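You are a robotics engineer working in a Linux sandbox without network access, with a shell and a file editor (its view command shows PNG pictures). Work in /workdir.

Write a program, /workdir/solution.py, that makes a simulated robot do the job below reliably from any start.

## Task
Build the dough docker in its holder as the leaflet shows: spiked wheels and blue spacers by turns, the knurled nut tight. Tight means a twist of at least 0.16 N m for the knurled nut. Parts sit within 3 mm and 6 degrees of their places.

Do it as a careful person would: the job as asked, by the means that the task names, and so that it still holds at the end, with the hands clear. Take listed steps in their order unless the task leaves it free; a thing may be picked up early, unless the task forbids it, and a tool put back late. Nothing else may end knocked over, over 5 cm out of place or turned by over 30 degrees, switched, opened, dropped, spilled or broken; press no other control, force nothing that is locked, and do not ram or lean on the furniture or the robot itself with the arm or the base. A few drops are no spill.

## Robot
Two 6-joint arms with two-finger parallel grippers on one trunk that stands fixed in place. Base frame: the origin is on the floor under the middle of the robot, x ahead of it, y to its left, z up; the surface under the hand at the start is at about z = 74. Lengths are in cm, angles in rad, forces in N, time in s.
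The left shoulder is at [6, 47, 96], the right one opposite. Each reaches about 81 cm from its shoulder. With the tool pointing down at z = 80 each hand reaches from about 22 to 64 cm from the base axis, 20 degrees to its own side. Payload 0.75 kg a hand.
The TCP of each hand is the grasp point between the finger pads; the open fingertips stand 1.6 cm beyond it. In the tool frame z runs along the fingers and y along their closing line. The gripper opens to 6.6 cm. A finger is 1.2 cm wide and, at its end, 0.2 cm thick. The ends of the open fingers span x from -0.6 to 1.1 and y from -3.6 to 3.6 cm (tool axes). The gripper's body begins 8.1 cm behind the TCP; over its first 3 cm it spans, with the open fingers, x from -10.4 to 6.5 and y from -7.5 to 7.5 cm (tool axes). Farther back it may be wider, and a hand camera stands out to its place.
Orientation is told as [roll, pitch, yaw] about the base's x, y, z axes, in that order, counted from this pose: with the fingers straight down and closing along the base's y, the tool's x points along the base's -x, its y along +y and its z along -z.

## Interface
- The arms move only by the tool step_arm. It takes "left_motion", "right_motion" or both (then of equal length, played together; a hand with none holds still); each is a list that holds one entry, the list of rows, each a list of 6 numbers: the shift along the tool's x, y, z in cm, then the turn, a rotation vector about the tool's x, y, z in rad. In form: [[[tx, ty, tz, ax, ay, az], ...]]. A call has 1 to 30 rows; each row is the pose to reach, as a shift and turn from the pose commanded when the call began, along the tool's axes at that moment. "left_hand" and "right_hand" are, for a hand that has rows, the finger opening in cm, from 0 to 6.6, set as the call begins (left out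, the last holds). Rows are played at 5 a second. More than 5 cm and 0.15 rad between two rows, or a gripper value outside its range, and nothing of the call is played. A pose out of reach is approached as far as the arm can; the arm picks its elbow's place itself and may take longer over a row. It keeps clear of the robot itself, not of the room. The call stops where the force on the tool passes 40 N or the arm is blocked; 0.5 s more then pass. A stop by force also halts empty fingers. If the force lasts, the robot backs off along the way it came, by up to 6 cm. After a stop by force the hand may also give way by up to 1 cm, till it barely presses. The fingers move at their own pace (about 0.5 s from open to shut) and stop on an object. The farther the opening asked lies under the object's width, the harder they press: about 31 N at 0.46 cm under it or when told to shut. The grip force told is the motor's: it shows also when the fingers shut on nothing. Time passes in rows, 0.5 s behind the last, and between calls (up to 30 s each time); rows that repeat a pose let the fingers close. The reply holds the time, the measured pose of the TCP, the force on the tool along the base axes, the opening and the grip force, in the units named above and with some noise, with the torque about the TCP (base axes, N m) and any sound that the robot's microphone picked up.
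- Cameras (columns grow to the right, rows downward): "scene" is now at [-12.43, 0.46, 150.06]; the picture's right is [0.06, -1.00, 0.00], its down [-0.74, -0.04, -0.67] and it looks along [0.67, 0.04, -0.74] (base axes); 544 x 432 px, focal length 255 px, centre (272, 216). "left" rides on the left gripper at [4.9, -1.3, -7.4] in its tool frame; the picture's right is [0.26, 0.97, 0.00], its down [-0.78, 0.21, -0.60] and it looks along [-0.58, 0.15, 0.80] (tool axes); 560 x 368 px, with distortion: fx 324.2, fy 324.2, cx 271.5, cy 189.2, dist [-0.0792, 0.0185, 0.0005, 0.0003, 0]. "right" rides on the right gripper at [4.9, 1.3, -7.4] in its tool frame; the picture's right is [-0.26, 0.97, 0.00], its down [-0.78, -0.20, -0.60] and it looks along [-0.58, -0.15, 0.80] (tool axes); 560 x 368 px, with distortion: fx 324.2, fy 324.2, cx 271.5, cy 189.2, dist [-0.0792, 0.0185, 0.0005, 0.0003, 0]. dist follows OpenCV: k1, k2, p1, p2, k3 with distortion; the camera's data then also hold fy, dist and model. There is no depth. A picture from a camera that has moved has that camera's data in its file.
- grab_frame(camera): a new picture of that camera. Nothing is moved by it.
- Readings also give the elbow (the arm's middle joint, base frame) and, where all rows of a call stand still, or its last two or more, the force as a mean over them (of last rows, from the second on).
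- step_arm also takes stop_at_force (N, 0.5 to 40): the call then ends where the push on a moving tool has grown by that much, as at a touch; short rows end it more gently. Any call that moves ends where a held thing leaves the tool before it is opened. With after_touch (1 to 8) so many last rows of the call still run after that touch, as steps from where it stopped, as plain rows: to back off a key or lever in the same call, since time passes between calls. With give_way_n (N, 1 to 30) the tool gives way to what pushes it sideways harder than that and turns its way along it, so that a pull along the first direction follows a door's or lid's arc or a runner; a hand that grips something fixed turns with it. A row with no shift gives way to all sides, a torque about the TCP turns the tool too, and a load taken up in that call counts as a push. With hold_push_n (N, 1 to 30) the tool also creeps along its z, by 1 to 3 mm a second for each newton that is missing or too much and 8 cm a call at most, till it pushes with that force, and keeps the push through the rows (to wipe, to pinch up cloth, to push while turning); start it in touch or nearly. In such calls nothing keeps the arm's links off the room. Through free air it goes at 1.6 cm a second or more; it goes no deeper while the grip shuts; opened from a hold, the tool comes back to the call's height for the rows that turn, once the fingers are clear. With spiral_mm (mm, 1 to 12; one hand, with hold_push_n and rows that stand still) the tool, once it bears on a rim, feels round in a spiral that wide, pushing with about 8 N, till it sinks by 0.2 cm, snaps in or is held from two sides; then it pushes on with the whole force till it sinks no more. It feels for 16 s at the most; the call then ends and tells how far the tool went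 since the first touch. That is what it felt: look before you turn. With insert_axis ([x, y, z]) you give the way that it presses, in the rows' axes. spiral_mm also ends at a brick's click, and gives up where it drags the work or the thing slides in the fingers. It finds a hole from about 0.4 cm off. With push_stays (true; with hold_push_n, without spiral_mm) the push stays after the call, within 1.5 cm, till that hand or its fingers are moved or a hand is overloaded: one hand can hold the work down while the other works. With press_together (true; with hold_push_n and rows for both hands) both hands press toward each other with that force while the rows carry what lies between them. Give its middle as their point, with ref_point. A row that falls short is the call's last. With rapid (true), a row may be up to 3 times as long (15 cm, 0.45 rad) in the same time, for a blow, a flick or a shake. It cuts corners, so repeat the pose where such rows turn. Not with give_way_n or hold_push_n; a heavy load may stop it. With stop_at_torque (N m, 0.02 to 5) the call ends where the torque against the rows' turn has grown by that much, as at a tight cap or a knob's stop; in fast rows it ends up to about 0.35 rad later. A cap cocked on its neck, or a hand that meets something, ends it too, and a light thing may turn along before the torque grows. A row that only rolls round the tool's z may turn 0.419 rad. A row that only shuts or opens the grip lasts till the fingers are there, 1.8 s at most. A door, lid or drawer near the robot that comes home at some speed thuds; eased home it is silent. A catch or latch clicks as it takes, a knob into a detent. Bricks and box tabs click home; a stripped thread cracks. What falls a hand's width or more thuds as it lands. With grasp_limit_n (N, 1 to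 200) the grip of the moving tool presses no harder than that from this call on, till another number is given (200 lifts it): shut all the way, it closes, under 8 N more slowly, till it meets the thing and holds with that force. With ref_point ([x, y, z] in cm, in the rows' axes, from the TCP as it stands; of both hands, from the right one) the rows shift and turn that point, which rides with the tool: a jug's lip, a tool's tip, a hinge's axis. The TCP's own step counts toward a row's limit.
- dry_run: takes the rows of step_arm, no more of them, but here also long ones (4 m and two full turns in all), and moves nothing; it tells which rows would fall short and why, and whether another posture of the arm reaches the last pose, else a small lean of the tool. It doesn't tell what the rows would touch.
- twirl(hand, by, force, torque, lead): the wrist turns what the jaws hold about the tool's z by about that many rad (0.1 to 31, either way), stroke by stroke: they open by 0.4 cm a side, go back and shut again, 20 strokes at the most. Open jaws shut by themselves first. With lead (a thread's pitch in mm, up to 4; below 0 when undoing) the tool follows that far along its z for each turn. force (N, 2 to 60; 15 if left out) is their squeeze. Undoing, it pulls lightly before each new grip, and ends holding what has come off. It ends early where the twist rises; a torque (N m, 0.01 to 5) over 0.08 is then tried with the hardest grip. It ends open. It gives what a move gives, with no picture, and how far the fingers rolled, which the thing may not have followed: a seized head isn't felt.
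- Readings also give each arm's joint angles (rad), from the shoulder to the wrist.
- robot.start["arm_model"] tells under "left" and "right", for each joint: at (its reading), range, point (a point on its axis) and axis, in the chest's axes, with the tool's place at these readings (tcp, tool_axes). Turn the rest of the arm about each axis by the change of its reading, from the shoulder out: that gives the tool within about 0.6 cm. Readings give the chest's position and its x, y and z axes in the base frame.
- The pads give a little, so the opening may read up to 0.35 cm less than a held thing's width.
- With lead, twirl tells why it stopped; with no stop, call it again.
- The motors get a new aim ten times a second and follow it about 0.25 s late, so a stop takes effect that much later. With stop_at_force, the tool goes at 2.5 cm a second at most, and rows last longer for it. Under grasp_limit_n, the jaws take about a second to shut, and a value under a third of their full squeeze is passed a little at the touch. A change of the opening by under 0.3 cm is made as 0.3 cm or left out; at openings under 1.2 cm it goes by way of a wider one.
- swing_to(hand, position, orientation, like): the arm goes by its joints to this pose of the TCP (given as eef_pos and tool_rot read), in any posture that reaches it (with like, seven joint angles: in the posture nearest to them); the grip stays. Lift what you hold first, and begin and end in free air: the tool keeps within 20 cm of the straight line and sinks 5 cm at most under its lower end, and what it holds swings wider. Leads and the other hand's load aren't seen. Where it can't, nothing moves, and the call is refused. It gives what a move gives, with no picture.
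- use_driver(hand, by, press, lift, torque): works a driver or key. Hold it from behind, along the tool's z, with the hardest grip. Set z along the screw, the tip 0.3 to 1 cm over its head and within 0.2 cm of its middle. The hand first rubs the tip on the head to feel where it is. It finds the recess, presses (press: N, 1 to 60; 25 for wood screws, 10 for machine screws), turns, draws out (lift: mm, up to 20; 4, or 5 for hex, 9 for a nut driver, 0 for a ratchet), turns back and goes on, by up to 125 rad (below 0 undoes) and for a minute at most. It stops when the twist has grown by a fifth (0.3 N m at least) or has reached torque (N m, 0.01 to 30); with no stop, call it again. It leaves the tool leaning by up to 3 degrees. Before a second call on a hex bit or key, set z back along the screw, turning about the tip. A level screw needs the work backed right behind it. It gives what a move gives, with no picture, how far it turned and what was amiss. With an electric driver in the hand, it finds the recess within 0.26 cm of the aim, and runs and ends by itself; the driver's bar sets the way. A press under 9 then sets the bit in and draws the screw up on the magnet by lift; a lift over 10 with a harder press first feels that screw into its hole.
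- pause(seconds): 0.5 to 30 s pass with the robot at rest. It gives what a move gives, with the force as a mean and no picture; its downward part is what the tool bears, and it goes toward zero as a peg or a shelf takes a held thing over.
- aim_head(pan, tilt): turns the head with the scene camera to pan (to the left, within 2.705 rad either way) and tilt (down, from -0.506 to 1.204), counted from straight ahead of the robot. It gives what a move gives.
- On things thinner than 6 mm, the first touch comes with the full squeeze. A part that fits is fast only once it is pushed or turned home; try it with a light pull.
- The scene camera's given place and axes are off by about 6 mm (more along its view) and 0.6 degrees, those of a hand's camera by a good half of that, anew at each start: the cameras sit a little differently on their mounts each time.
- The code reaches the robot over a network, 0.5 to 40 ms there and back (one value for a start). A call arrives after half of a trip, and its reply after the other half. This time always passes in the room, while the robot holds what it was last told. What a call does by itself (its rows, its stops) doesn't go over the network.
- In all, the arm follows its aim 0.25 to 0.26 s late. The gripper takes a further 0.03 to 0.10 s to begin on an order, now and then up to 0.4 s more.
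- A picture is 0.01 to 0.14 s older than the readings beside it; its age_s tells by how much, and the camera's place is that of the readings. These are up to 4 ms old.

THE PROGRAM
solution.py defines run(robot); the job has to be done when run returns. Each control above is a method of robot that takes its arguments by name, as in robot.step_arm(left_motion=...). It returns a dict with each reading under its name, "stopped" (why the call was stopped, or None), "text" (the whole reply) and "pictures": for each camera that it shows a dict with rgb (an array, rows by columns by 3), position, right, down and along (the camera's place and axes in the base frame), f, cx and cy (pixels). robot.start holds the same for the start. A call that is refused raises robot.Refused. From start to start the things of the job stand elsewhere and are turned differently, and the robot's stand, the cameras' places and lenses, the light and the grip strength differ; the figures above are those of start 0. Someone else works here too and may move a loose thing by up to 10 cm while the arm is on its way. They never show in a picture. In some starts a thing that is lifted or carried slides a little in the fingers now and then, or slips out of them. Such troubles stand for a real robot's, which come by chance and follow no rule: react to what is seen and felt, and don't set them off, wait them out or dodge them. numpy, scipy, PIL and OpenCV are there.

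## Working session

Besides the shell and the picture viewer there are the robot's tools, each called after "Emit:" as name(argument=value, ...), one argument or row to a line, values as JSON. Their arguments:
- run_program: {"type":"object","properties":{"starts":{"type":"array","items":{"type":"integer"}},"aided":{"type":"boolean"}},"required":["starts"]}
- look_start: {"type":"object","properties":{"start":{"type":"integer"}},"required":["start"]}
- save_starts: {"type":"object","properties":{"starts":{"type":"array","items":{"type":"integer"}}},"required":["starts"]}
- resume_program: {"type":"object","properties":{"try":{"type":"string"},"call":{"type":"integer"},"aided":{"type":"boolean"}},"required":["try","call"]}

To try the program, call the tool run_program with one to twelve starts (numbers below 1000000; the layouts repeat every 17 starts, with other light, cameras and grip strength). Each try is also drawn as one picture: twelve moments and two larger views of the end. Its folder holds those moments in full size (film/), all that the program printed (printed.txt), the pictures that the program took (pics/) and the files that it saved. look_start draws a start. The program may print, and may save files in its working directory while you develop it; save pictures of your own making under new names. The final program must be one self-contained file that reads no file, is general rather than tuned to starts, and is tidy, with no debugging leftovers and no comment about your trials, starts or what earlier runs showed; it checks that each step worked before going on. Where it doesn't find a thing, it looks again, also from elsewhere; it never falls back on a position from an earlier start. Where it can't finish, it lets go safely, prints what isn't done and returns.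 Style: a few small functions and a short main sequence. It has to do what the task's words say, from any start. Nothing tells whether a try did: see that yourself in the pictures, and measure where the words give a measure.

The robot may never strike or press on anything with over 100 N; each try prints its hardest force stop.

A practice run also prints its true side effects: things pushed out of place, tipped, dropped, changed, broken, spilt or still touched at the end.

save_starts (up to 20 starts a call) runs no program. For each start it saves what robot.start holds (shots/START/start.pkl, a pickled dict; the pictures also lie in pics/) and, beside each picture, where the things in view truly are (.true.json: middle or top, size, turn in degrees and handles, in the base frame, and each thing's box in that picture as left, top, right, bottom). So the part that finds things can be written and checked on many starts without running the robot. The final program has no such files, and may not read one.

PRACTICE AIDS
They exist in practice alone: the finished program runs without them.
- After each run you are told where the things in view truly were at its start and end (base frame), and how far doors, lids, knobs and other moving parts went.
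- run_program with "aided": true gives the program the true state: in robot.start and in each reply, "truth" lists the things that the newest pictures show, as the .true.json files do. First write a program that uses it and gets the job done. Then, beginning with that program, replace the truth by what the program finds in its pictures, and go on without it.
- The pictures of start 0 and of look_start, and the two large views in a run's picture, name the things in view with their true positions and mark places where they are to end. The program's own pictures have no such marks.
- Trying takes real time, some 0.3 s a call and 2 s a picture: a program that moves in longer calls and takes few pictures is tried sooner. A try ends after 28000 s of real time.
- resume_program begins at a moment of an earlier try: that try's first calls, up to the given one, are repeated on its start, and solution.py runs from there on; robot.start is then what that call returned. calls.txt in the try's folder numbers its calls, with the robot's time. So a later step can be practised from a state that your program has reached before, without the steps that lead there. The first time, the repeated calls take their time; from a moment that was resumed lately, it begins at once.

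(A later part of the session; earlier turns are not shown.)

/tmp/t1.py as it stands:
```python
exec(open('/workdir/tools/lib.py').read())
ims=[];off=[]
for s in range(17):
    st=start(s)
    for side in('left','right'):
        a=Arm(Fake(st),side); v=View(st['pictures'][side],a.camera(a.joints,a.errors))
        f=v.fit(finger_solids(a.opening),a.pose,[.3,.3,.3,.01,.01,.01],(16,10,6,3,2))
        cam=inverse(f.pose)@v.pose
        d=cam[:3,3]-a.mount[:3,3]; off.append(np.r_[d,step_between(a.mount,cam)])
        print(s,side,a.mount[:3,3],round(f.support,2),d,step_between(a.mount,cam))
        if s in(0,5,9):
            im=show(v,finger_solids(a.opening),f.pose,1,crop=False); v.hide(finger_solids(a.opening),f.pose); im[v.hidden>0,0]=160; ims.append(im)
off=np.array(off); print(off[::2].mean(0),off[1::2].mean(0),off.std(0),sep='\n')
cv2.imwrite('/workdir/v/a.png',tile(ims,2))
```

```bash
cd /workdir && cat src/g_*.py src/h_*.py src/i_*.py src/j_*.py; cat dev/harness.py
```

```text
# ---------------------------------------------------------------- getting to know the bench

def learn_mounts(bench):
    """Looks at each hand's fingers against the table, from its rest or from further in."""
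    for arm in bench.arms:
        for inward in (0, 8, 16):
            bench.travel(arm, shift(y=-inward * arm.sign) @ bench.rest(arm), OPEN)
            if bench.learn_mount(arm):
                break
        bench.park(arm)


def head_view(bench):
    for arm in bench.arms:
        bench.park(arm)
    picture = bench.robot.grab_frame(camera="scene")["pictures"]["scene"]
    return View(picture, camera_pose(picture))


def find_leaflet(bench, view):
    """Keeps the hands from the widest light patch in the far half of the table."""
    light = np.uint8(Overhead(view).light & (GRID[..., 0] > 45) & (abs(GRID[..., 1]) < 45))
    light = cv2.morphologyEx(light, cv2.MORPH_OPEN, disc(0.5))
    outlines = cv2.findContours(light, cv2.RETR_EXTERNAL, cv2.CHAIN_APPROX_SIMPLE)[0]
    free = np.ones_like(light)
    for outline in outlines:
        if cv2.contourArea(outline) * CELL ** 2 > 80:
            cv2.fillConvexPoly(free, cv2.convexHull(outline), 0)
    bench.room = np.minimum(cv2.distanceTransform(free, cv2.DIST_L2, 5) * CELL, 50)


def locate_holder(bench):
    """Finds the holder with the head's camera, turning the head if need be."""
    for pan, tilt in ((0, 0.9), (0.15, 1.0), (-0.15, 0.8), (0, 0.7)):
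        view = head_view(bench)
        fit = find_holder(view, [2, 2, 0.3, 0.01, 0.01, 0.1])
        if fit.support > 0.5:
            bench.holder_moved(upright((*fit.pose[:2, 3], TABLE), heading(fit.pose)))
            return view
        bench.robot.aim_head(pan=pan, tilt=tilt)
    raise Unfinished("the holder is not to be seen")


def calibrate(bench, arm):
    """Learns an arm's errors from views of the holder in unlike postures."""
    used, learned = [], 0
    bench.park(bench.other(arm))
    while learned < 3:
        options = [option._replace(cost=option.cost + sum(3 * np.exp(-norm(arm.joints_for(option.poses[0]) - joints))
                                                          for joints in used))
                   for option in bench.viewpoints(arm, bench.holder.pose[:3, 3], 33)]
        option = bench.choose(options)
        if option is None or len(used) == 7:
            raise Unfinished(f"the {arm.side} camera does not find the holder")
        bench.travel(arm, option.poses[0], OPEN)
        used.append(arm.joints)
        learned += bench.learn_from_holder(arm, bench.look(arm))


def search(bench, wanted):
    """Looks over the table, where it is least seen, till all the wanted kinds lie in the list."""
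    def missing():
        known = [thing.kind.name for thing in bench.things]
        return {name for name in wanted if known.count(name) < wanted.count(name)}

    area = (GRID[..., 0] > 18) & (GRID[..., 0] < 72) & (abs(GRID[..., 1]) < 52) & (bench.room > 1)
    area &= gap(footprint(bench.holder)[0], GRID) > 3
    for distance in (30, 24, 27):
        while missing():
            unseen = cv2.blur(np.float32(area & ~bench.seen), (61, 61)) * (area & ~bench.seen)
            unseen /= 1 + (GRID[..., 1] / 30) ** 2
            if unseen.max() < 0.02:
                break
            spot = GRID.reshape(-1, 2)[unseen.argmax()]
            view = bench.look_at(np.r_[spot, TABLE], distance)
            if view:
                bench.note(view)
            bench.seen |= norm(GRID - spot, axis=2) < 6
        if not missing():
            return
        bench.seen[:] = False
        bench.note(head_view(bench))
    raise Unfinished("not found: " + ", ".join(missing()))


def survey(bench):
    learn_mounts(bench)
    view = locate_holder(bench)
    find_leaflet(bench, view)
    bench.note(view)
    for arm in bench.arms:
        calibrate(bench, arm)
    search(bench, ["frame", "nut"] + [kind.name for kind in STACK])


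# ---------------------------------------------------------------- picking up

PAD_X, HOVER = 0.3, shift(z=-4.5)


def table_grip(point, yaw, lean, pad_x=PAD_X):
    """The tool pose whose pads lie over a point of the table, with the fingertips just clear of it."""
    height = 0.12 + 0.5 * abs(np.sin(lean)) + 0.55 * np.cos(lean)
    return tool(point + (0, 0, height), yaw, lean) @ shift(-pad_x, 0, -1.1)


def measure(bench, arm, thing):
    """Looks at a thing from close by; gives it as it lies now, or None if it is not there."""
    view = bench.look(arm)
    bench.note(view)
    near = [other for other in bench.things if other.kind.name == thing.kind.name
            and norm(other.pose[:2, 3] - thing.pose[:2, 3]) < 3]
    for other in near:
        fit = view.fit(other.kind.solids, other.pose, [0.6, 0.6, 0.4, 0.005, 0.005, 0.1], (8, 5, 3, 2))
        if fit.support > (0.65 if other.kind.radius else 0.45):
            bench.things = [Thing(other.kind, fit.pose) if one is other else one for one in bench.things]
            return next(one for one in bench.things if one.pose is fit.pose)
    return None


def pick(bench, thing, grips):
    """Takes a thing up by the best of grips(thing), which hold a pose to look from and one to grip at.

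    Gives the arm and the thing's pose in its tool, or None.
    """
    looked = None
    for _ in range(4):
        option = thing and bench.choose(grips(thing), but=[thing])
        if option is None:
            return None
        arm, (hover, grip, *_) = option.arm, option.poses
        if arm is looked and arm.miss(hover) < 2.5:
            break
        bench.park(bench.other(arm))
        bench.travel(arm, hover, OPEN)
        thing, looked = measure(bench, arm, thing), arm
    else:
        return None
    for short in (2.8, 1.6):
        arm.slide(grip @ shift(z=-short), option.opening)
    arm.land(grip)
    arm.grip(0)
    held = inverse(arm.pose) @ thing.pose
    if not holds(arm, thing.kind):
        arm.grip(option.opening)
        arm.slide(hover)
        return None
    bench.things = [other for other in bench.things if other is not thing]
    arm.slide(lifted(arm.pose, 5))
    return arm, held


def holds(arm, kind):
    """Whether the fingers' opening fits a thing of this kind."""
    if kind.radius:
        return 1.6 * kind.radius < arm.opening < 2 * kind.radius + 0.3
    return 0.2 < arm.opening < 2.9


# ---------------------------------------------------------------- the frame

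def handle_grips(thing, arms):
    """Ways to take the lying frame by the near end of its handle."""
    frame = thing.pose @ thing.kind.lying
    point = np.r_[apply(frame, (9.9, 0, HANDLE_Z))[:2], thing.pose[2, 3]]
    grips = [(abs(lean) + flip, table_grip(point, heading(frame) + flip * np.pi, lean))
             for lean in (-0.5, -0.25, 0, 0.25, 0.5) for flip in (0, 1)]
    return [Option(cost, arm, [grip @ shift(z=-9), grip], 5.0) for cost, grip in grips for arm in arms]


def tip_grips(bench, arm):
    """The tool poses, in the frame's axes, in which an arm can hold the axle's top and set it in the holder."""
    seat = bench.holder.pose @ SEAT
    options = [Option(2 * abs(lean - 0.1), arm, [seat @ grip, lifted(seat @ grip, 4.5)], 3.0)
               for yaw in (np.pi / 2, -np.pi / 2) for lean in (-0.1, 0.1, 0.3, 0.5)
               for grip in [tool((0, 0, -2.3), yaw, lean) @ shift(-PAD_X, 0, -0.3)]]
    return [(option.cost, inverse(seat) @ option.poses[0]) for option in options if bench.choose([option])]


def hold_out(bench, giver, held, grips):
    """Turns the frame upright where the other hand can take it."""
    taker, options = bench.other(giver), []
    for point in block((34, 41), (-9, 0, 9), (TABLE + 24, TABLE + 29)):
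        for yaw in YAWS:
            for tilt in (0, -0.4, 0.4):
                frame = upright(point, yaw) @ turn(x=tilt)
                if giver.reaches(frame @ inverse(held)):
                    costs = [cost for cost, grip in grips
                             if taker.reaches(frame @ grip, 1.5) and taker.reaches(frame @ grip @ HOVER, 1.5)]
                    options += [Option(min(costs) + abs(tilt), giver, [frame @ inverse(held)])] if costs else []
    option = bench.choose(options)
    if option is None:
        raise Unfinished("no place to hand the frame over")
    bench.travel(giver, option.poses[0])


def carry_frame(arm, held):
    arm.load = np.c_[apply(held, FRAME_BALLS[:, :3]), FRAME_BALLS[:, 3]]


# ---------------------------------------------------------------- wheels, spacers and the nut

def over_axle(bench, arm, held):
    """Ways to hold a part level over the axle: two poses that show the tip beside it, then on and down the axle."""
    tip = (bench.holder.pose @ SEAT)[:3, 3]
    options = []
    for yaw in YAWS:
        pose = upright(tip, yaw) @ inverse(held)
        seen = apply(inverse(pose), tip)
        beside = [arm.eased(pose @ shift(*seen - (1.8, side * arm.sign, 5.6)), tip) for side in (4.7, -4.4)]
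        options.append(Option(0, arm, beside + [pose, lifted(pose, -5)]))
    return options


def part_grips(bench, thing, leans, pad_x=PAD_X):
    """Ways to take a round part such that the same hand can hold it level over the axle.

    A wheel is taken with each finger between two spikes.
    """
    point, options = thing.pose[:3, 3], []
    yaws = heading(thing.pose) + (YAWS[1::2] if thing.kind is WHEEL else YAWS)
    opening = min(OPEN, 2 * thing.kind.radius + 1.6)
    for arm in bench.arms:
        for lean in leans:
            onward = bench.choose(over_axle(bench, arm, inverse(table_grip(point, 0, lean, pad_x)) @ upright(point)),
                                  but=[bench.built])
            options += [Option(onward.cost + 2 * abs(lean - 0.4), arm, [grip @ HOVER, grip], opening)
                        for yaw in yaws if onward for grip in [table_grip(point, yaw, lean, pad_x)]]
    return options


def tip_scores(view, tip):
    """How much each pixel looks like the axle's end: an even grey disc with a darker or greener rim."""
    def around(points):
        steps = view.project(tip + points) - view.project(tip)
        return np.array([cv2.warpAffine(view.colour, np.c_[np.eye(2), -step], view.hidden.shape[::-1]) for step in steps])

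    face, rim = around(np.r_[ring(0.2, 0, 16), ring(0.08, 0, 4)]), around(ring(0.37, -0.05, 16))
    rise = rim - face[:16]
    edge = np.clip(np.maximum(-8 * rise[..., 0], 30 * rise[..., 1]), 0, 1).mean(0)
    tint = np.maximum(abs(face.mean(0)[..., 1:]) - (0.08, 0.2), 0).sum(-1)
    return np.float32(edge - 6 * face[..., 0].std(0) - 4 * tint) * (view.hidden == 0)


def find_tip(views, guess, reach=(1.5, 1.5, 1.2)):
    """The point near a guess at which all the views show the axle's end, or None."""
    scores = [tip_scores(view, guess) for view in views]
    for size in (reach, np.minimum(reach, 0.1)):
        points = guess + block(*[np.linspace(-half, half, 49 if half else 1) for half in size]).reshape(49, -1, 3)
        found = np.array([sample(score, view.project(points)) for score, view in zip(scores, views)]).reshape(len(views), -1)
        best = found.sum(0).argmax()
        guess = points.reshape(-1, 3)[best]
    return (guess if found[:, best].min() > 0.6 else None), found[:, best]


def in_hand(arm, view, kind, held):
    return view.fit(kind.solids, arm.pose @ held, [0.3] * 3 + [0.03, 0.03, 0.1], (16, 10, 6, 3, 2))

# ================================================================ development harness
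import pickle, io, base64, time, traceback, zlib, sys
np.set_printoptions(precision=2,suppress=True,linewidth=170)
LOG=[]; DEV=dict(n=0,truth=[],clock=0,bench=None)
class Proxy:
    def __init__(s,robot): s.robot=robot; s.start=robot.start; s.Refused=robot.Refused; DEV['truth']=robot.start.get('truth',[])
    def __getattr__(s,name):
        f=getattr(s.robot,name)
        def call(**k):
            r=f(**k); DEV['n']+=1; DEV['clock']=r.get('clock',DEV['clock']); DEV['truth']=r.get('truth',DEV['truth'])
            for p in r.get('pictures',{}).values(): p['n']=DEV['n']; p['cam']=k.get('camera')
            LOG.append(('call',DEV['n'],name,k,{a:b for a,b in r.items() if a!='pictures'}))
            if r.get('stopped') or 'out of reach' in r['text'] or 'sound' in r['text'].lower(): say('  !!',name,r.get('stopped'),[l[:160] for l in r['text'].split('\n') if 'reach' in l or 'sound' in l.lower()])
            return r
        return call
def say(*a): print(f"[{DEV['n']} {DEV['clock']:.0f}s]",*a)
def true(name,near=None):
    T=[t for t in DEV['truth'] if name in t['name']]
    if near is not None: T.sort(key=lambda t:norm(np.array(t['centre'][:2])-np.array(near)[:2]))
    return T
def brief(t): return t['name'].split()[-1],t['centre'],t['yaw'],t['tilt']
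_fit=View.fit
def fit_logged(s,solids,guess,spread,*a,**k):
    f=_fit(s,solids,guess,spread,*a,**k)
    LOG.append(('fit',s.picture.get('n'),s.picture.get('cam'),s.pose.copy(),zlib.compress(s.hidden.tobytes()),[tuple(x) for x in solids],guess,f.pose,f.support,sys._getframe(1).f_code.co_name))
    return f
View.fit=fit_logged
_look=Arm.look
def look_logged(s):
    v=_look(s); LOG.append(('look',v.picture['n'],s.side,s.joints.copy(),s.opening,v.pose.copy(),s.pose,{k:x for k,x in v.picture.items() if k!='rgb'},DEV['truth'])); return v
Arm.look=look_logged
def _shared(): return dict(HOLDER=HOLDER,WHEEL=WHEEL,SPACER=SPACER,NUT=NUT,F0=LYING_FRAMES[0],F1=LYING_FRAMES[1],**({'FRAME':FRAME} if 'FRAME' in globals() else {}))
def freeze(o):
    if isinstance(o,Proxy): return ('@','robot')
    for k,v in _shared().items():
        if o is v: return ('@',k)
    if isinstance(o,tuple) and hasattr(o,'_fields'): return ('@nt',type(o).__name__,[freeze(x) for x in o])
    if isinstance(o,Arm): return ('@',o.side)
    if isinstance(o,list): return [freeze(x) for x in o]
    return o
def thaw(o,env):
    if isinstance(o,tuple) and len(o) and isinstance(o[0],str) and o[0]=='@': return env[o[1]]
    if isinstance(o,tuple) and len(o) and isinstance(o[0],str) and o[0]=='@nt': return globals()[o[1]](*[thaw(x,env) for x in o[2]])
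    if isinstance(o,list): return [thaw(x,env) for x in o]
    return o
def mark(b,label,**extra):
    fz=lambda d:{k:freeze(v) for k,v in d.items() if k!='reply'}
    open(f"cp_{DEV['n']}.bin",'wb').write(zlib.compress(pickle.dumps((DEV['n'],fz(b.__dict__),fz(b.left.__dict__),fz(b.right.__dict__),fz(extra)))))
    say('== mark',label)
def restore(robot,blob):
    n,B,L,R,extra=pickle.loads(zlib.decompress(blob)); DEV['n']=n
    b=Bench.__new__(Bench); env=dict(_shared(),robot=robot,left=Arm.__new__(Arm),right=Arm.__new__(Arm))
    for o,d in ((b,B),(env['left'],L),(env['right'],R)): o.__dict__.update({k:thaw(v,env) for k,v in d.items()})
    b.left.errors=b.state[:12]; b.right.errors=b.state[12:24]
    if robot is not None and 'left_eef_pos' in robot.start:
        for a in b.arms: a.read(robot.start)
    DEV.update({k:thaw(v,env) for k,v in extra.items()})
    return b
def run(robot):
    robot=Proxy(robot); t=time.time()
    try:
        b=restore(robot,base64.b64decode(CHECKPOINT)) if CHECKPOINT else Bench(robot)
        DEV['bench']=b; experiment(b)
    except Exception: traceback.print_exc(file=sys.stdout)
    say('end; real',round(time.time()-t),'cpu',round(time.process_time()))
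    pickle.dump(LOG,open('log.pkl','wb'))
```

```bash
cd /workdir && for i in 2 4 5 6 7 8 9 10 11; do echo "#### e$i"; cat dev/e$i.py; done; cat tools/lib.py tools/build.py tools/see.py tools/t1.py tools/calls.py
```

```text
#### e2
def report(b):
    for t in b.things:
        p=(t.pose@t.kind.lying@shift(9.1,0,-8) if t.kind.lying is not None else t.pose)[:3,3]; T=true(t.kind.name,p)
        print('  ',t.kind.name,p,(p-T[0]['centre'])[:2] if T else '?')
def experiment(b):
    survey(b); report(b); mark(b,'surveyed')
    thing=[t for t in b.things if t.kind.name=='frame'][0]
    arm,held=pick(b,thing,lambda t:wire_grips(b,t)); held=held@thing.kind.lying; carry_frame(arm,held)
    say('picked',arm.side,arm.opening,step_between(np.eye(4),held),[brief(t) for t in true('frame')]); b.look(arm)
    taker=b.other(arm); t=time.time(); grips=tip_grips(b,taker); say(len(grips),time.time()-t)
    mark(b,'picked',held=held)
    hold_out(b,arm,held,grips); say('out',time.time()-t,arm.joints,step_between(np.eye(4),arm.pose@held)); b.look(arm)
    frame=arm.pose@held; load=arm.load; arm.load=load[:0]
    o=b.choose([Option(c,taker,[frame@g@HOVER,frame@g],3.0) for c,g in grips]); arm.load=load
    b.travel(taker,o.poses[0],OPEN); b.look(taker); say('hover',taker.joints,apply(frame,(9.1,0,-8)),[brief(t) for t in true('frame')])
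    b.robot.grab_frame(camera='scene')
    mark(b,'hover',held=held,grip=inverse(frame)@o.poses[1])
#### e4
def fr(tag,arm,held=None):
    t=true('frame')[0]; s=''
    if held is not None: F=arm.pose@held; s=(apply(F,(9.1,0,-8)),round(np.degrees(heading(F))),round(np.degrees(np.arccos(F[2,2]))))
    say(tag,brief(t)[1:],'exp',s,arm.opening,arm.reply[arm.side+'_gripper_force'],arm.reply.get(arm.side+'_contact_force'))
def experiment(b):
    thing=[t for t in b.things if t.kind.name=='frame'][0]
    arm,held=pick(b,thing,lambda t:handle_grips(t,b.arms)); held=held@thing.kind.lying; carry_frame(arm,held); fr('picked',arm,held)
    taker=b.other(arm); grips=tip_grips(b,taker); say([c for c,g in grips])
    hold_out(b,arm,held,grips); b.look(arm); fr('out',arm,held)
    frame=arm.pose@held; load=arm.load; arm.load=load[:0]
    o=b.choose([Option(c,taker,[frame@g@shift(z=-6),frame@g],3.0) for c,g in grips]); arm.load=load
    b.travel(taker,o.poses[0],OPEN); b.look(taker); b.look(arm)
    mark(b,'hover',held=held,grip=inverse(frame)@o.poses[1])
    taker.settle(o.poses[1],0.15); b.look(taker); taker.grip(0); h=inverse(taker.pose)@arm.pose@held; fr('both',taker,h)
    arm.grip(5.5); fr('released',taker,h); arm.slide(arm.pose@shift(z=-6)); arm.load=load[:0]; carry_frame(taker,h); b.look(arm); b.look(taker); fr('back',taker,h)
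    b.park(arm); seat=b.holder.pose@SEAT; goal=seat@inverse(h)
    b.travel(taker,lifted(goal,4)); taker.settle(lifted(goal,3.5)); b.look(taker); fr('above',taker,h); say(b.holder.pose[:2,3],brief(true('holder')[0]))
    mark(b,'above',held=h)
    v=b.look_at if 0 else None
    p=(b.holder.pose@SOCKET)[:3,3]+(0,0,5); o=b.choose([x._replace(cost=-x.cost) for x in b.viewpoints(arm,p,24)]); b.travel(arm,o.poses[0],OPEN); b.look(arm)
    for z in (2.5,1.6,1,0.4,-0.4):
        taker.slide(lifted(goal,z),free=False); fr(z,taker,h); print('     lag',(taker.pose-lifted(goal,z))[:3,3]); b.look(arm)
    b.look(taker); taker.grip(3); fr('let go',taker,h); taker.slide(taker.pose@shift(z=-6)); b.look(taker); b.look(arm); fr('end',taker)
#### e5
def fr(tag,arm,held=None):
    t=true('frame')[0]; s=''
    if held is not None: F=arm.pose@held; s=(apply(F,(9.1,0,-8)),round(np.degrees(heading(F))),round(np.degrees(np.arccos(F[2,2]))))
    say(tag,brief(t)[1:],'exp',s,arm.opening,arm.reply[arm.side+'_gripper_force'],arm.reply.get(arm.side+'_contact_force'))
def experiment(b):
    h=DEV['held']; taker,arm=b.left,b.right; seat=b.holder.pose@SEAT; goal=seat@inverse(h)
    p=(b.holder.pose@SOCKET)[:3,3]+(0,0,5); o=b.choose([x._replace(cost=3*abs(x.cost-.55)) for x in b.viewpoints(arm,p,24)]); b.travel(arm,o.poses[0],OPEN); b.look(arm)
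    for z in (2.5,1.6,1,0.4,-0.4):
        taker.slide(lifted(goal,z),free=False); fr(z,taker,h); print('     lag',(taker.pose-lifted(goal,z))[:3,3]); b.look(arm)
    b.look(taker); taker.grip(3); fr('let go',taker,h); taker.slide(taker.pose@shift(z=-6)); b.look(taker); b.look(arm); fr('end',taker)
    taker.load=taker.load[:0]; b.built.append(None); mark(b,'frame in')
#### e6
def pr(tag,arm,kind,held):
    p=(arm.pose@held@shift(z=kind.thickness/2))[:3,3]; T=true(kind.name,p)
    say(tag,brief(T[0])[1:] if T else None,'exp',p,arm.opening,arm.reply[arm.side+'_gripper_force'],arm.reply.get(arm.side+'_contact_force'))
def experiment(b):
    arm=b.left; b.park(b.right); arm.grip(OPEN)
    for kind,lean,dy in ((WHEEL,0,0),(WHEEL,0,.26),(WHEEL,.5,0),(SPACER,0,0),(SPACER,.5,0),(NUT,0,0)):
        thing=min([t for t in b.things if t.kind is kind],key=lambda t:norm(t.pose[:2,3]-(35,20)))
        got=pick(b,thing,lambda t:[o for o in part_grips(b,t._replace(pose=t.pose@turn(z=dy)),[lean],0 if kind is NUT else PAD_X) if o.arm is arm])
        if not got: say('failed',kind.name,lean); continue
        _,held=got; home=arm.pose; pr(f'{kind.name} {lean} {dy}',arm,kind,held); arm.load=np.array([[*held[:3,3],kind.radius]])
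        v=b.look(arm); f=v.fit(kind.solids,arm.pose@held,[.3,.3,.3,.05,.05,.1],(16,10,6,3,2)); say(f.support,step_between(arm.pose@held,f.pose))
        o=b.choose(over_axle(b,arm,held),but=[b.built])
        if o and not dy:
            b.travel(arm,o.poses[2]); b.look(arm); pr('beside',arm,kind,held); arm.slide(o.poses[3]); b.look(arm); arm.slide(o.poses[0]); b.look(arm); b.travel(arm,home)
        arm.slide(lifted(home,-4.8),free=False); arm.grip(min(OPEN,2*kind.radius+1.5)); b.things.append(Thing(kind,upright((*(arm.pose@held)[:2,3],TABLE),heading(arm.pose@held)))); arm.load=arm.load[:0]; arm.slide(arm.pose@HOVER)
    mark(b,'tried')
#### e7
def pr(tag,arm,kind,held):
    p=(arm.pose@held@shift(z=kind.thickness/2))[:3,3]; T=true(kind.name,p)
    say(tag,brief(T[0])[1:] if T else None,'exp',p,arm.opening,arm.reply.get(arm.side+'_contact_force'),brief(true('frame')[0])[1:])
    return np.array(T[0]['centre'])-p
def experiment(b):
    h=true('holder')[0]; tip=np.r_[np.array(h['centre'][:2])-7.5*np.array([np.cos(np.radians(h['yaw'])),np.sin(np.radians(h['yaw']))]),91.2]; say(tip)
    for k,kind in enumerate(STACK):
        thing=min([t for t in b.things if t.kind is kind],key=lambda t:norm(t.pose[:2,3]-(35,20)))
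        arm,held=pick(b,thing,lambda t:part_grips(b,t,[(.45,.45,.2,.2,.6,.6,.3,.45,.45)[k]])); arm.load=np.array([[*held[:3,3],kind.radius]])
        o=b.choose(over_axle(b,arm,held),but=[b.built])
        b.travel(arm,o.poses[0]); b.look(arm); arm.slide(o.poses[1]); b.look(arm); g=lifted(o.poses[2],1); arm.slide(g); arm.settle(g)
        e=pr(f'{k} {kind.name} {arm.side}',arm,kind,held)
        g=shift(*(tip-e-(o.poses[2]@held)[:3,3]))@o.poses[2]; ok=arm.settle(lifted(g,.35),.07,6); b.look(arm); pr(f'  over {ok}',arm,kind,held)
        for z in (-1,-2.5,-min(5,(11.5-1.2*k))):
            arm.slide(lifted(g,z),free=False,pitch=.6); pr(f'  {z} lag {(arm.pose-lifted(g,z))[:3,3]}',arm,kind,held)
            if (arm.pose-lifted(g,z))[2,3]>.7: return
        arm.grip(min(OPEN,2*kind.radius+1.5)); arm.load=arm.load[:0]; arm.slide(lifted(g,3)); b.built.append(kind)
        say('  left',[brief(t)[1:] for t in true(kind.name,tip)[:k//2+1]]); mark(b,k)
#### e8
def pr(tag,arm,kind,held,g):
    p=(arm.pose@held@shift(z=kind.thickness/2))[:3,3]; T=[t for t in true(kind.name,p) if abs(t['centre'][2]-p[2])<1]
    say(tag,brief(T[0])[1:] if T else None,'lag',((arm.pose-g)@held)[:3,3],arm.opening,arm.reply.get(arm.side+'_contact_force'))
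def go(b,k,kind,lean):
    thing=min([t for t in b.things if t.kind is kind],key=lambda t:norm(t.pose[:2,3]-(35,20)))
    arm,held=pick(b,thing,lambda t:part_grips(b,t,[lean] if kind is NUT else [lean,.2,.45],0 if kind is NUT else PAD_X)); arm.load=np.array([[*held[:3,3],kind.radius]])
    o=b.choose(over_axle(b,arm,held),but=[b.built]); views=[]; fits=[]
    b.travel(arm,o.poses[0])
    for p in o.poses[:2]:
        if views: arm.slide(p,pitch=3)
        views.append(b.look(arm)); f=in_hand(arm,views[-1],kind,held); fits.append((f.support,inverse(arm.pose)@f.pose))
    tip,sc=find_tip(views,(b.holder.pose@SEAT)[:3,3]); say(k,kind.name,arm.side,lean,'tip',tip,sc,'hand',held[:3,3],[(round(s,2),step_between(held,h)) for s,h in fits])
    held=max(fits,key=lambda f:f[0])[1]; part=o.poses[2]@held; g=shift(*(tip-part[:3,3]))@o.poses[2]
    for z in (1.5,.9,.4):
        arm.slide(lifted(g,z),pitch=2.5); pr(f'  {z}',arm,kind,held,lifted(g,z))
    b.look(arm)
    return arm,held,g
def experiment(b):
    for k,kind in list(enumerate(STACK))[len(b.built)-1:]:
        arm,held,g=go(b,k,kind,(.45,.45,.2,.2,.65,.65,0,0,.45)[k]); room=-COLLAR-sum(x.thickness for x in STACK[:k])
        for z in (-1,-2.5,-min(5,room-.5)):
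            arm.slide(lifted(g,z),free=False,pitch=.6); pr(f'  {z}',arm,kind,held,lifted(g,z))
            if (arm.pose-lifted(g,z))[2,3]>.7: return
            if z==-2.5: b.look(arm)
        arm.grip(min(OPEN,2*kind.radius+1.5)); arm.load=arm.load[:0]; arm.slide(lifted(g,3),OPEN); b.look(arm); b.built.append(kind); mark(b,k)
    arm,held,g=go(b,9,NUT,0); mark(b,'nut over',held=held,g=g,arm=arm)
#### e9
def rep(tag,arm):
    r=arm.reply; s=arm.side
    say(tag,brief(true('nut')[0])[1:] if true('nut') else None,brief(true('frame')[0])[2:],arm.pose[:3,3],arm.joints[5].round(2),arm.opening,r.get(s+'_contact_force'),r.get(s+'_torque')[2])
def experiment(b):
    arm=DEV['arm']; s=arm.side; arm.aim=arm.forward(arm.joints); start=arm.pose
    for k in range(13):
        ok=arm.roll(2.85,stop_at_torque=.2,**({'hold_push_n':4} if k==0 else {})); rep(f'{k} roll',arm)
        if k==0: arm.aim=arm.forward(arm.joints)
        if not ok: break
        arm.grip(4.2,2); arm.roll(-2.85)
        goal=shift(*start[:3,3]-arm.pose[:3,3]+(0,0,.3-.115*(k+1)))@arm.pose
        if arm.miss(goal)>.25: arm.settle(goal,.2,2)
        b.look(arm); rep('   open',arm); arm.grip(0,3)
    mark(b,'seat',arm=arm)
#### e10
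def rep(tag,arm):
    r=arm.reply; s=arm.side
    say(tag,brief(true('nut')[0])[1:] if true('nut') else None,brief(true('frame')[0])[2:],brief(true('holder')[0])[1:3],arm.pose[:3,3],'aim',round(arm.backward(arm.aim)[5],3),round(arm.joints[5],3),arm.opening,r.get(s+'_contact_force'),r.get(s+'_torque')[2])
def experiment(b):
    arm=DEV['arm']; s=arm.side
    arm.grip(4.2,3); rep('open',arm); arm.roll(-1); arm.settle(shift(*(44.8,7,92.1)-arm.pose[:3,3])@arm.pose,.15); rep('back',arm); arm.grip(0); rep('shut',arm); b.look(arm)
    for k in range(26):
        arm.play([arm.aim@turn(z=.025)]*2); rep(k,arm)
    print(arm.reply['text']); b.look(arm)
    arm.grip(4.2,3); rep('open',arm); b.look(arm)
#### e11
def rep(tag,arm):
    r=arm.reply; s=arm.side
    say(tag,brief(true('nut')[0])[1:3],round(arm.joints[5],3),arm.opening,r.get(s+'_torque')[2])
def experiment(b):
    arm=DEV['arm']; s=arm.side; arm.aim=arm.forward(arm.joints); rep('start',arm)
    arm.grip(0); rep('shut',arm)
    for k in range(18):
        arm.play([arm.aim@turn(z=-.008 if k<12 else -.03)]*2); rep(k,arm)
import sys,json,glob,pickle,time; sys.path.insert(0,'/workdir/tools')
exec(''.join(open(f).read() for f in sorted(glob.glob('/workdir/src/[a-y]_*.py'))))
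from vis0 import tile
np.set_printoptions(precision=3,suppress=True,linewidth=170)
def load(f):
    pic=json.load(open(f+'.json')); pic['rgb']=cv2.imread(f+'.png')[:,:,::-1].copy(); return View(pic,camera_pose(pic))
def show(v,solids,pose,sc=3,span=2,pad=15,im=None,crop=True):
    if im is None: im=cv2.resize(v.picture['rgb'][:,:,::-1],None,fx=sc,fy=sc,interpolation=cv2.INTER_CUBIC)
    f=v.edges(solids,pose,span)
    if not f: return im
    P,px,n,g=f; u=v.project(P)
    for a,b,k in zip(u,px,g):
        cv2.circle(im,tuple(map(int,np.round(((a+.5)*sc-.5)*16))),12,(0,0,255) if k and norm(a-b)<1.2 else (0,255,255),-1,cv2.LINE_AA,4)
    if not crop: return im
    lo=np.maximum(u.min(0)-pad,0).astype(int)*sc; hi=(u.max(0)+pad).astype(int)*sc
    return im[lo[1]:hi[1],lo[0]:hi[0]]
class Fake:
    def __init__(s,start): s.start=start
def start(s): return pickle.load(open(f'/workdir/shots/{s}/start.pkl','rb'))
def things(s):
    th={}
    for f in glob.glob(f'/workdir/shots/{s}/pics/*.true.json'):
        for t in json.load(open(f))['things']: th[(t['name'],tuple(t['centre']))]=t
    return list(th.values())
import zlib,os
def log(run): return pickle.load(open(f'/workdir/runs/{run}/log.pkl','rb'))
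def looks(run,only=None):
    out={}; L=[e for e in log(run) if e[0]=='look']
    for side in ('left','right'):
        E=[e for e in L if e[2]==side]; F=sorted(glob.glob(f'/workdir/runs/{run}/pics/*_{side}.png'),key=lambda f:int(f.split('/')[-1].split('_')[0]))
        for e,f in zip(E,F[len(F)-len(E):]):
            _,n,side,joints,opening,pose,tcp,pic,truth=e
            if only is not None and n not in only: continue
            v=View(dict(pic,rgb=cv2.imread(f)[:,:,::-1].copy()),pose); v.hide(finger_solids(opening),tcp)
            v.side,v.joints,v.tcp,v.truth,v.opening,v.n,v.file=side,joints,tcp,truth,opening,n,f; out[n]=v
    return dict(sorted(out.items()))
def label(im,s): 
    im=np.ascontiguousarray(im); cv2.putText(im,str(s),(3,13),0,.45,(0,0,0),3); cv2.putText(im,str(s),(3,13),0,.45,(255,255,255),1); return im
def bundle(views,model,m,msig,poses,spread,spans=(10,6,4,3,2,2),extra=None):
    m0=np.array(m,float); m=m0.copy(); N=len(m); X=np.zeros((len(views),6))
    for span in spans:
        obs=[]
        S=model(m); dS=[model(m+1e-3*e) for e in np.eye(N)]
        C=np.vstack([s.corners for s in S]); dC=np.array([np.vstack([s.corners for s in d])-C for d in dS])/1e-3
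        for v,p,x in zip(views,poses,X):
            T=p@moved(x); rows=[]
            for k,s in enumerate(S):
                if s.edge is None: continue
                only=[t if j==k else t._replace(edge=None) for j,t in enumerate(S)]
                f=v.edges(only,T,span)
                if not f: continue
                P,px,n,g=f; P=apply(inverse(T),P[g])
                if not len(P): continue
                # point on segment between two corners
                c=s.corners; off=sum(len(t.corners) for t in S[:k]); loc=apply(inverse(v.pose)@T,c); h=cv2.convexHull((loc[:,:2]/loc[:,2:]*324).astype(np.float32),returnPoints=False)[:,0]; h2=np.roll(h,-1)
                d=c[h2]-c[h]; t=np.clip(((P[:,None]-c[h])*d).sum(2)/((d*d).sum(1)+1e-12),0,1); e=norm(c[h]+t[...,None]*d-P[:,None],axis=2).argmin(1); t=t[np.arange(len(P)),e][:,None]
                rows.append((P,dC[:,off+h[e]]*(1-t)+dC[:,off+h2[e]]*t,px[g],n[g]))
            obs.append((np.vstack([r[0] for r in rows]),np.concatenate([r[1] for r in rows],1),np.vstack([r[2] for r in rows]),np.vstack([r[3] for r in rows])))
        mm=m.copy()
        def res(z):
            r=[]
            for v,p,x,(P,dP,px,n) in zip(views,poses,z[N:].reshape(-1,6),obs):
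                r.append(((v.project(apply(p@moved(x),P+np.tensordot(z[:N]-mm,dP,1)))-px)*n).sum(1))
            return np.concatenate(r)
        z=np.r_[m,X.ravel()]; pr=1/np.r_[msig,np.tile(spread,len(views))]**2; z0=np.r_[m0,X.ravel()*0]
        for it in range(4):
            r=res(z); J=np.array([res(z+1e-5*e)-r for e in np.eye(len(z))])/1e-5; W=J/(1+(r/(span/3))**2)**2
            Cv=inverse(W@J.T+np.diag(pr)); z=z-Cv@(W@r+pr*(z-z0))
        m=z[:N]; X=z[N:].reshape(-1,6); print(span,round(float(np.median(abs(res(z)))),2),m)
    print('sd',np.sqrt(np.diag(Cv))[:N]*.5)
    return m,[p@moved(x) for p,x in zip(poses,X)]
def checkpoint(run,n):
    if 'restore' not in globals():
        h=open('/workdir/dev/harness.py').read(); exec(h.replace('View.fit=fit_logged','').replace('Arm.look=look_logged','').replace('def run(robot)','def run_(robot)').replace('precision=2','precision=3'),globals())
    return restore(None,open(f'/workdir/runs/{run}/cp_{n}.bin','rb').read())
import sys,glob,base64
src=''.join(open(f).read() for f in sorted(glob.glob('/workdir/src/[a-y]_*.py')))
if len(sys.argv)>1:
    cp=base64.b64encode(open(sys.argv[2],'rb').read()).decode() if len(sys.argv)>2 else ''
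    src+=open('/workdir/dev/harness.py').read()+f'\nCHECKPOINT={cp!r}\n'+open(f'/workdir/dev/{sys.argv[1]}.py').read()
compile(src,'solution.py','exec'); open('/workdir/solution.py','w').write(src); print('built',len(src.split('\n')),'lines')
# see.py run [first last] [caller filter] : best fit per picture and caller
import sys
exec(open('/workdir/tools/lib.py').read())
run=sys.argv[1]; lo,hi=int(sys.argv[2]),int(sys.argv[3]); who=sys.argv[4].split(',') if len(sys.argv)>4 and sys.argv[4] else None; sc=float(sys.argv[5]) if len(sys.argv)>5 else 1; cols=int(sys.argv[6]) if len(sys.argv)>6 else 3
L=log(run); V=looks(run,range(lo,hi+1)); ims=[]
for n,v in V.items():
    im=cv2.resize(v.picture['rgb'][:,:,::-1],None,fx=sc,fy=sc,interpolation=cv2.INTER_CUBIC); best={}
    for e in L:
        if e[0]=='fit' and e[1]==n and (who is None or e[9] in who):
            key=(e[9],len(e[5]),tuple(np.round(e[7][:2,3]/6)) if e[9]=='note' else 0)
            if key not in best or e[8]>=best[key][8]: best[key]=e
    txt=[]
    for key,e in best.items():
        v.pose=e[3]; v.hidden=np.frombuffer(zlib.decompress(e[4]),np.uint8).reshape(v.hidden.shape)
        if key[0]!='note' or e[8]>.3: show(v,[Solid(*s) for s in e[5]],e[7],sc,im=im,crop=False)
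        if key[0]!='note': txt.append(f'{key[0][:9]} {e[8]:.2f}')
    ims.append(label(im[::-1,::-1],f'{n} {v.side} '+' '.join(txt)))
cv2.imwrite('/workdir/v/a.png',tile(ims,cols))
import sys
exec(open('/workdir/tools/lib.py').read())
V=looks(sys.argv[1]); print(list(V)); sc=float(sys.argv[2]); cols=int(sys.argv[3])
ns=[int(x) for x in sys.argv[4:]] or list(V)
cv2.imwrite('v/a.png',tile([label(cv2.resize(V[n].picture['rgb'][::-1,::-1,::-1],None,fx=sc,fy=sc,interpolation=cv2.INTER_CUBIC),n) for n in ns],cols))
import sys
exec(open('/workdir/tools/lib.py').read())
run,lo,hi=sys.argv[1],int(sys.argv[2]),int(sys.argv[3])
for e in log(run):
    if e[0]=='call' and lo<=e[1]<=hi:
        k,r=e[3],e[4]; side='left' if 'left_motion' in k or 'left' in k.values() else 'right'
        print(e[1],e[2],side,len(k.get(side+'_motion',[[]])[0]),k.get(side+'_hand'),*[r.get(side+x) for x in ('_eef_pos','_opening','_gripper_force','_contact_force')],r.get('stopped') or '')
```

View /workdir/start0/pics/000_scene.png

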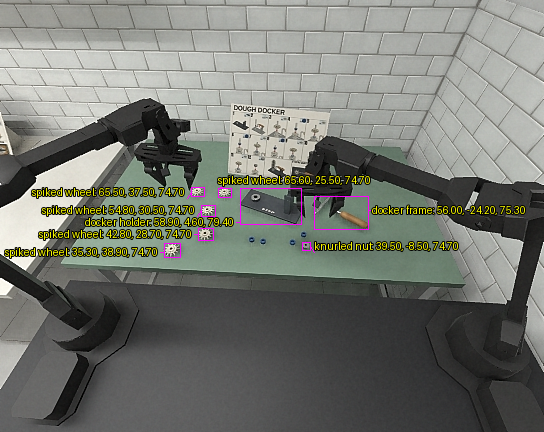

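```bash
cd /workdir && ls runs/023_start7 runs/023_start7/film | head -60; cat runs/023_start7/printed.txt | head -70; cat runs/019_start7/printed.txt | head -40
```

```text
runs/023_start7:
calls.txt
cp_298.bin
cp_320.bin
cp_343.bin
film
film.png
log.pkl
pics
printed.txt
solution.py

runs/023_start7/film:
00_374s.png
01_374s.png
02_394s.png
03_394s.png
04_394s.png
05_416s.png
06_416s.png
07_438s.png
08_438s.png
09_438s.png
10_450s.png
11_450s.png
[287 388s] 6 wheel left 0 tip [44.72  7.01 91.05] [0.97 0.92] hand [-0.01 -0.02  1.79] [(np.float64(0.86), array([-0.06, -0.15,  0.01, -0.01,  0.01,  0.01])), (np.float64(0.83), array([-0.07, -0.14,  0.03,  0.  ,  0.01,  0.01]))]
[288 390s]   1.5 ([44.6, 6.6, 93.4], -90.0, 1) lag [-0.21  0.05  0.06] 5.36 [-3.1, 2.6, -0.7]
[289 391s]   0.9 ([44.9, 6.5, 92.9], -90.0, 1) lag [ 0.06 -0.12  0.07] 5.36 [-0.1, -0.2, 1.2]
[290 392s]   0.4 ([44.8, 6.5, 92.4], -90.0, 1) lag [ 0.01 -0.1   0.06] 5.36 [-0.5, -0.7, 0.5]
[292 393s]   -1 ([44.8, 6.6, 90.8], -90.0, 1) lag [ 0.    0.01 -0.1 ] 5.36 [0.1, 0.3, 0.5]
[293 394s]   -2.5 ([44.8, 6.6, 89.4], -90.0, 1) lag [ 0.01  0.01 -0.01] 5.36 [0.5, -0.6, 1.8]
[295 396s]   -4.9 ([44.8, 6.6, 87.0], -90.0, 1) lag [-0.02  0.02  0.  ] 5.36 [-0.3, -0.4, 1.0]
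[298 399s] == mark 6
[309 414s] 7 spacer left 0 tip [44.72  6.98 91.04] [0.96 0.83] hand [-0.27 -0.1   1.76] [(np.float64(0.85), array([-0.1 , -0.16, -0.16,  0.  , -0.01, -0.  ])), (np.float64(0.89), array([-0.1 , -0.17, -0.1 ,  0.  ,  0.  ,  0.02]))]
[310 416s]   1.5 ([44.8, 6.7, 93.2], -153.0, 1) lag [-0.04  0.15  0.02] 1.85 [-1.8, 2.4, -0.2]
[311 417s]   0.9 ([45.0, 6.5, 92.8], -153.0, 0) lag [ 0.21 -0.06  0.22] 1.85 [-0.1, 0.4, 0.6]
[312 418s]   0.4 ([44.7, 6.4, 92.1], -153.0, 1) lag [-0.12 -0.16 -0.  ] 1.85 [-0.5, -0.7, 1.6]
[314 419s]   -1 ([44.8, 6.7, 90.8], -153.0, 0) lag [-0.    0.11  0.1 ] 1.85 [0.3, -0.4, 1.8]
[315 420s]   -2.5 ([44.8, 6.7, 89.3], -153.0, 0) lag [0.02 0.12 0.09] 1.85 [0.2, -0.1, 1.1]
[317 422s]   -3.5 ([44.7, 6.6, 88.2], -153.0, 1) lag [-0.1   0.03  0.03] 1.85 [-0.3, 0.5, 1.4]
[320 425s] == mark 7
[331 439s] 8 wheel left 0.45 tip [44.71  7.02 91.05] [0.97 0.8 ] hand [0.07 0.14 1.9 ] [(np.float64(0.83), array([ 0.16, -0.02, -0.01, -0.01, -0.02, -0.  ])), (np.float64(0.82), array([ 0.15, -0.02,  0.  , -0.01, -0.01, -0.  ]))]
[332 441s]   1.5 ([45.0, 6.8, 93.3], 119.0, 0) lag [ 0.25  0.18 -0.07] 5.36 [-3.3, 1.9, -0.7]
[333 442s]   0.9 ([44.9, 6.6, 93.1], 119.0, 1) lag [0.16 0.01 0.26] 5.36 [1.3, -1.1, 0.8]
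[334 443s]   0.4 ([44.8, 6.6, 92.4], 120.0, 1) lag [ 0.01 -0.03  0.04] 5.36 [1.2, -0.1, 0.5]
[336 444s]   -1 ([44.8, 6.5, 90.9], 120.0, 1) lag [-0.   -0.06 -0.01] 5.36 [0.6, 0.6, 1.2]
[337 446s]   -2.5 ([44.8, 6.6, 89.4], 120.0, 1) lag [-0.   -0.01  0.02] 5.36 [-0.8, 0.3, 0.8]
[339 447s]   -2.5 ([44.7, 6.6, 89.2], 119.0, 0) lag [-0.09 -0.01 -0.22] 5.36 [-2.6, 2.3, 0.1]
[343 450s] == mark 8
Traceback (most recent call last):
  File "solution.py", line 1084, in run
    DEV['bench']=b; experiment(b)
                    ~~~~~~~~~~^^^
  File "solution.py", line 1115, in experiment
    arm,held,g=go(b,9,NUT,0); mark(b,'nut over',held=held,g=g,arm=arm)
               ~~^^^^^^^^^^^
  File "solution.py", line 1095, in go
    arm,held=pick(b,thing,lambda t:part_grips(b,t,[lean] if kind is NUT else [lean,.2,.45],0 if kind is NUT else PAD_X)); arm.load=np.array([[*held[:3,3],kind.radius]])
    ^^^^^^^^
TypeError: cannot unpack non-iterable NoneType object
[343 450s] end; real 145 cpu 3
[82 132s] wheel 0 0 ([35.1, 24.9, 79.3], -50.0, 1) exp [34.98 25.19 79.26] 5.3 22.0 [0.2, -0.2, -2.1]
[83 132s] 0.8849557522123894 [-0.03  0.09  0.01  0.   -0.    0.01]
[92 144s] wheel 0 0.26 ([35.0, 25.0, 79.4], -50.0, 1) exp [34.8  25.35 79.32] 5.51 22.4 [-1.1, 0.3, -2.3]
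[93 144s] 0.7223796033994334 [-0.03  0.03  0.03  0.   -0.   -0.01]
[102 156s] wheel 0.5 0 ([35.1, 24.9, 79.3], -51.0, 1) exp [34.82 25.18 79.25] 5.37 21.8 [1.7, -1.4, -1.9]
[103 156s] 0.7138888888888889 [-0.02  0.09  0.05  0.02  0.02 -0.  ]
[105 160s] beside ([39.9, 5.9, 93.8], 30.0, 1) exp [39.87  6.32 93.64] 5.37 21.2 [-1.4, 2.8, -0.1]
[119 181s] spacer 0 0 ([25.6, 7.6, 79.0], 49.0, 1) exp [25.64  7.84 78.88] 1.9 22.1 [0.3, 0.2, -1.3]
[120 181s] 0.75 [ 0.01  0.08 -0.11 -0.01  0.04  0.01]
[129 194s] spacer 0.5 0 ([31.1, 5.2, 79.2], -112.0, 0) exp [31.09  5.61 79.1 ] 1.89 21.6 [0.6, 1.0, -1.9]
[130 194s] 0.7272727272727273 [-0.   -0.04  0.   -0.01  0.    0.02]
[132 197s] beside ([39.7, 5.1, 93.9], -82.0, 0) exp [39.6   5.51 93.76] 1.89 22.0 [-1.8, 1.1, 0.4]
[146 215s] nut 0 0 ([30.3, 0.9, 79.3], 19.0, 1) exp [30.21  1.32 79.42] 2.58 22.3 [0.7, 0.3, -2.6]
[147 215s] 0.7816091954022989 [ 0.12 -0.13 -0.08 -0.02  0.01  0.  ]
[150 220s] == mark tried
[150 220s] end; real 207 cpu 2
```

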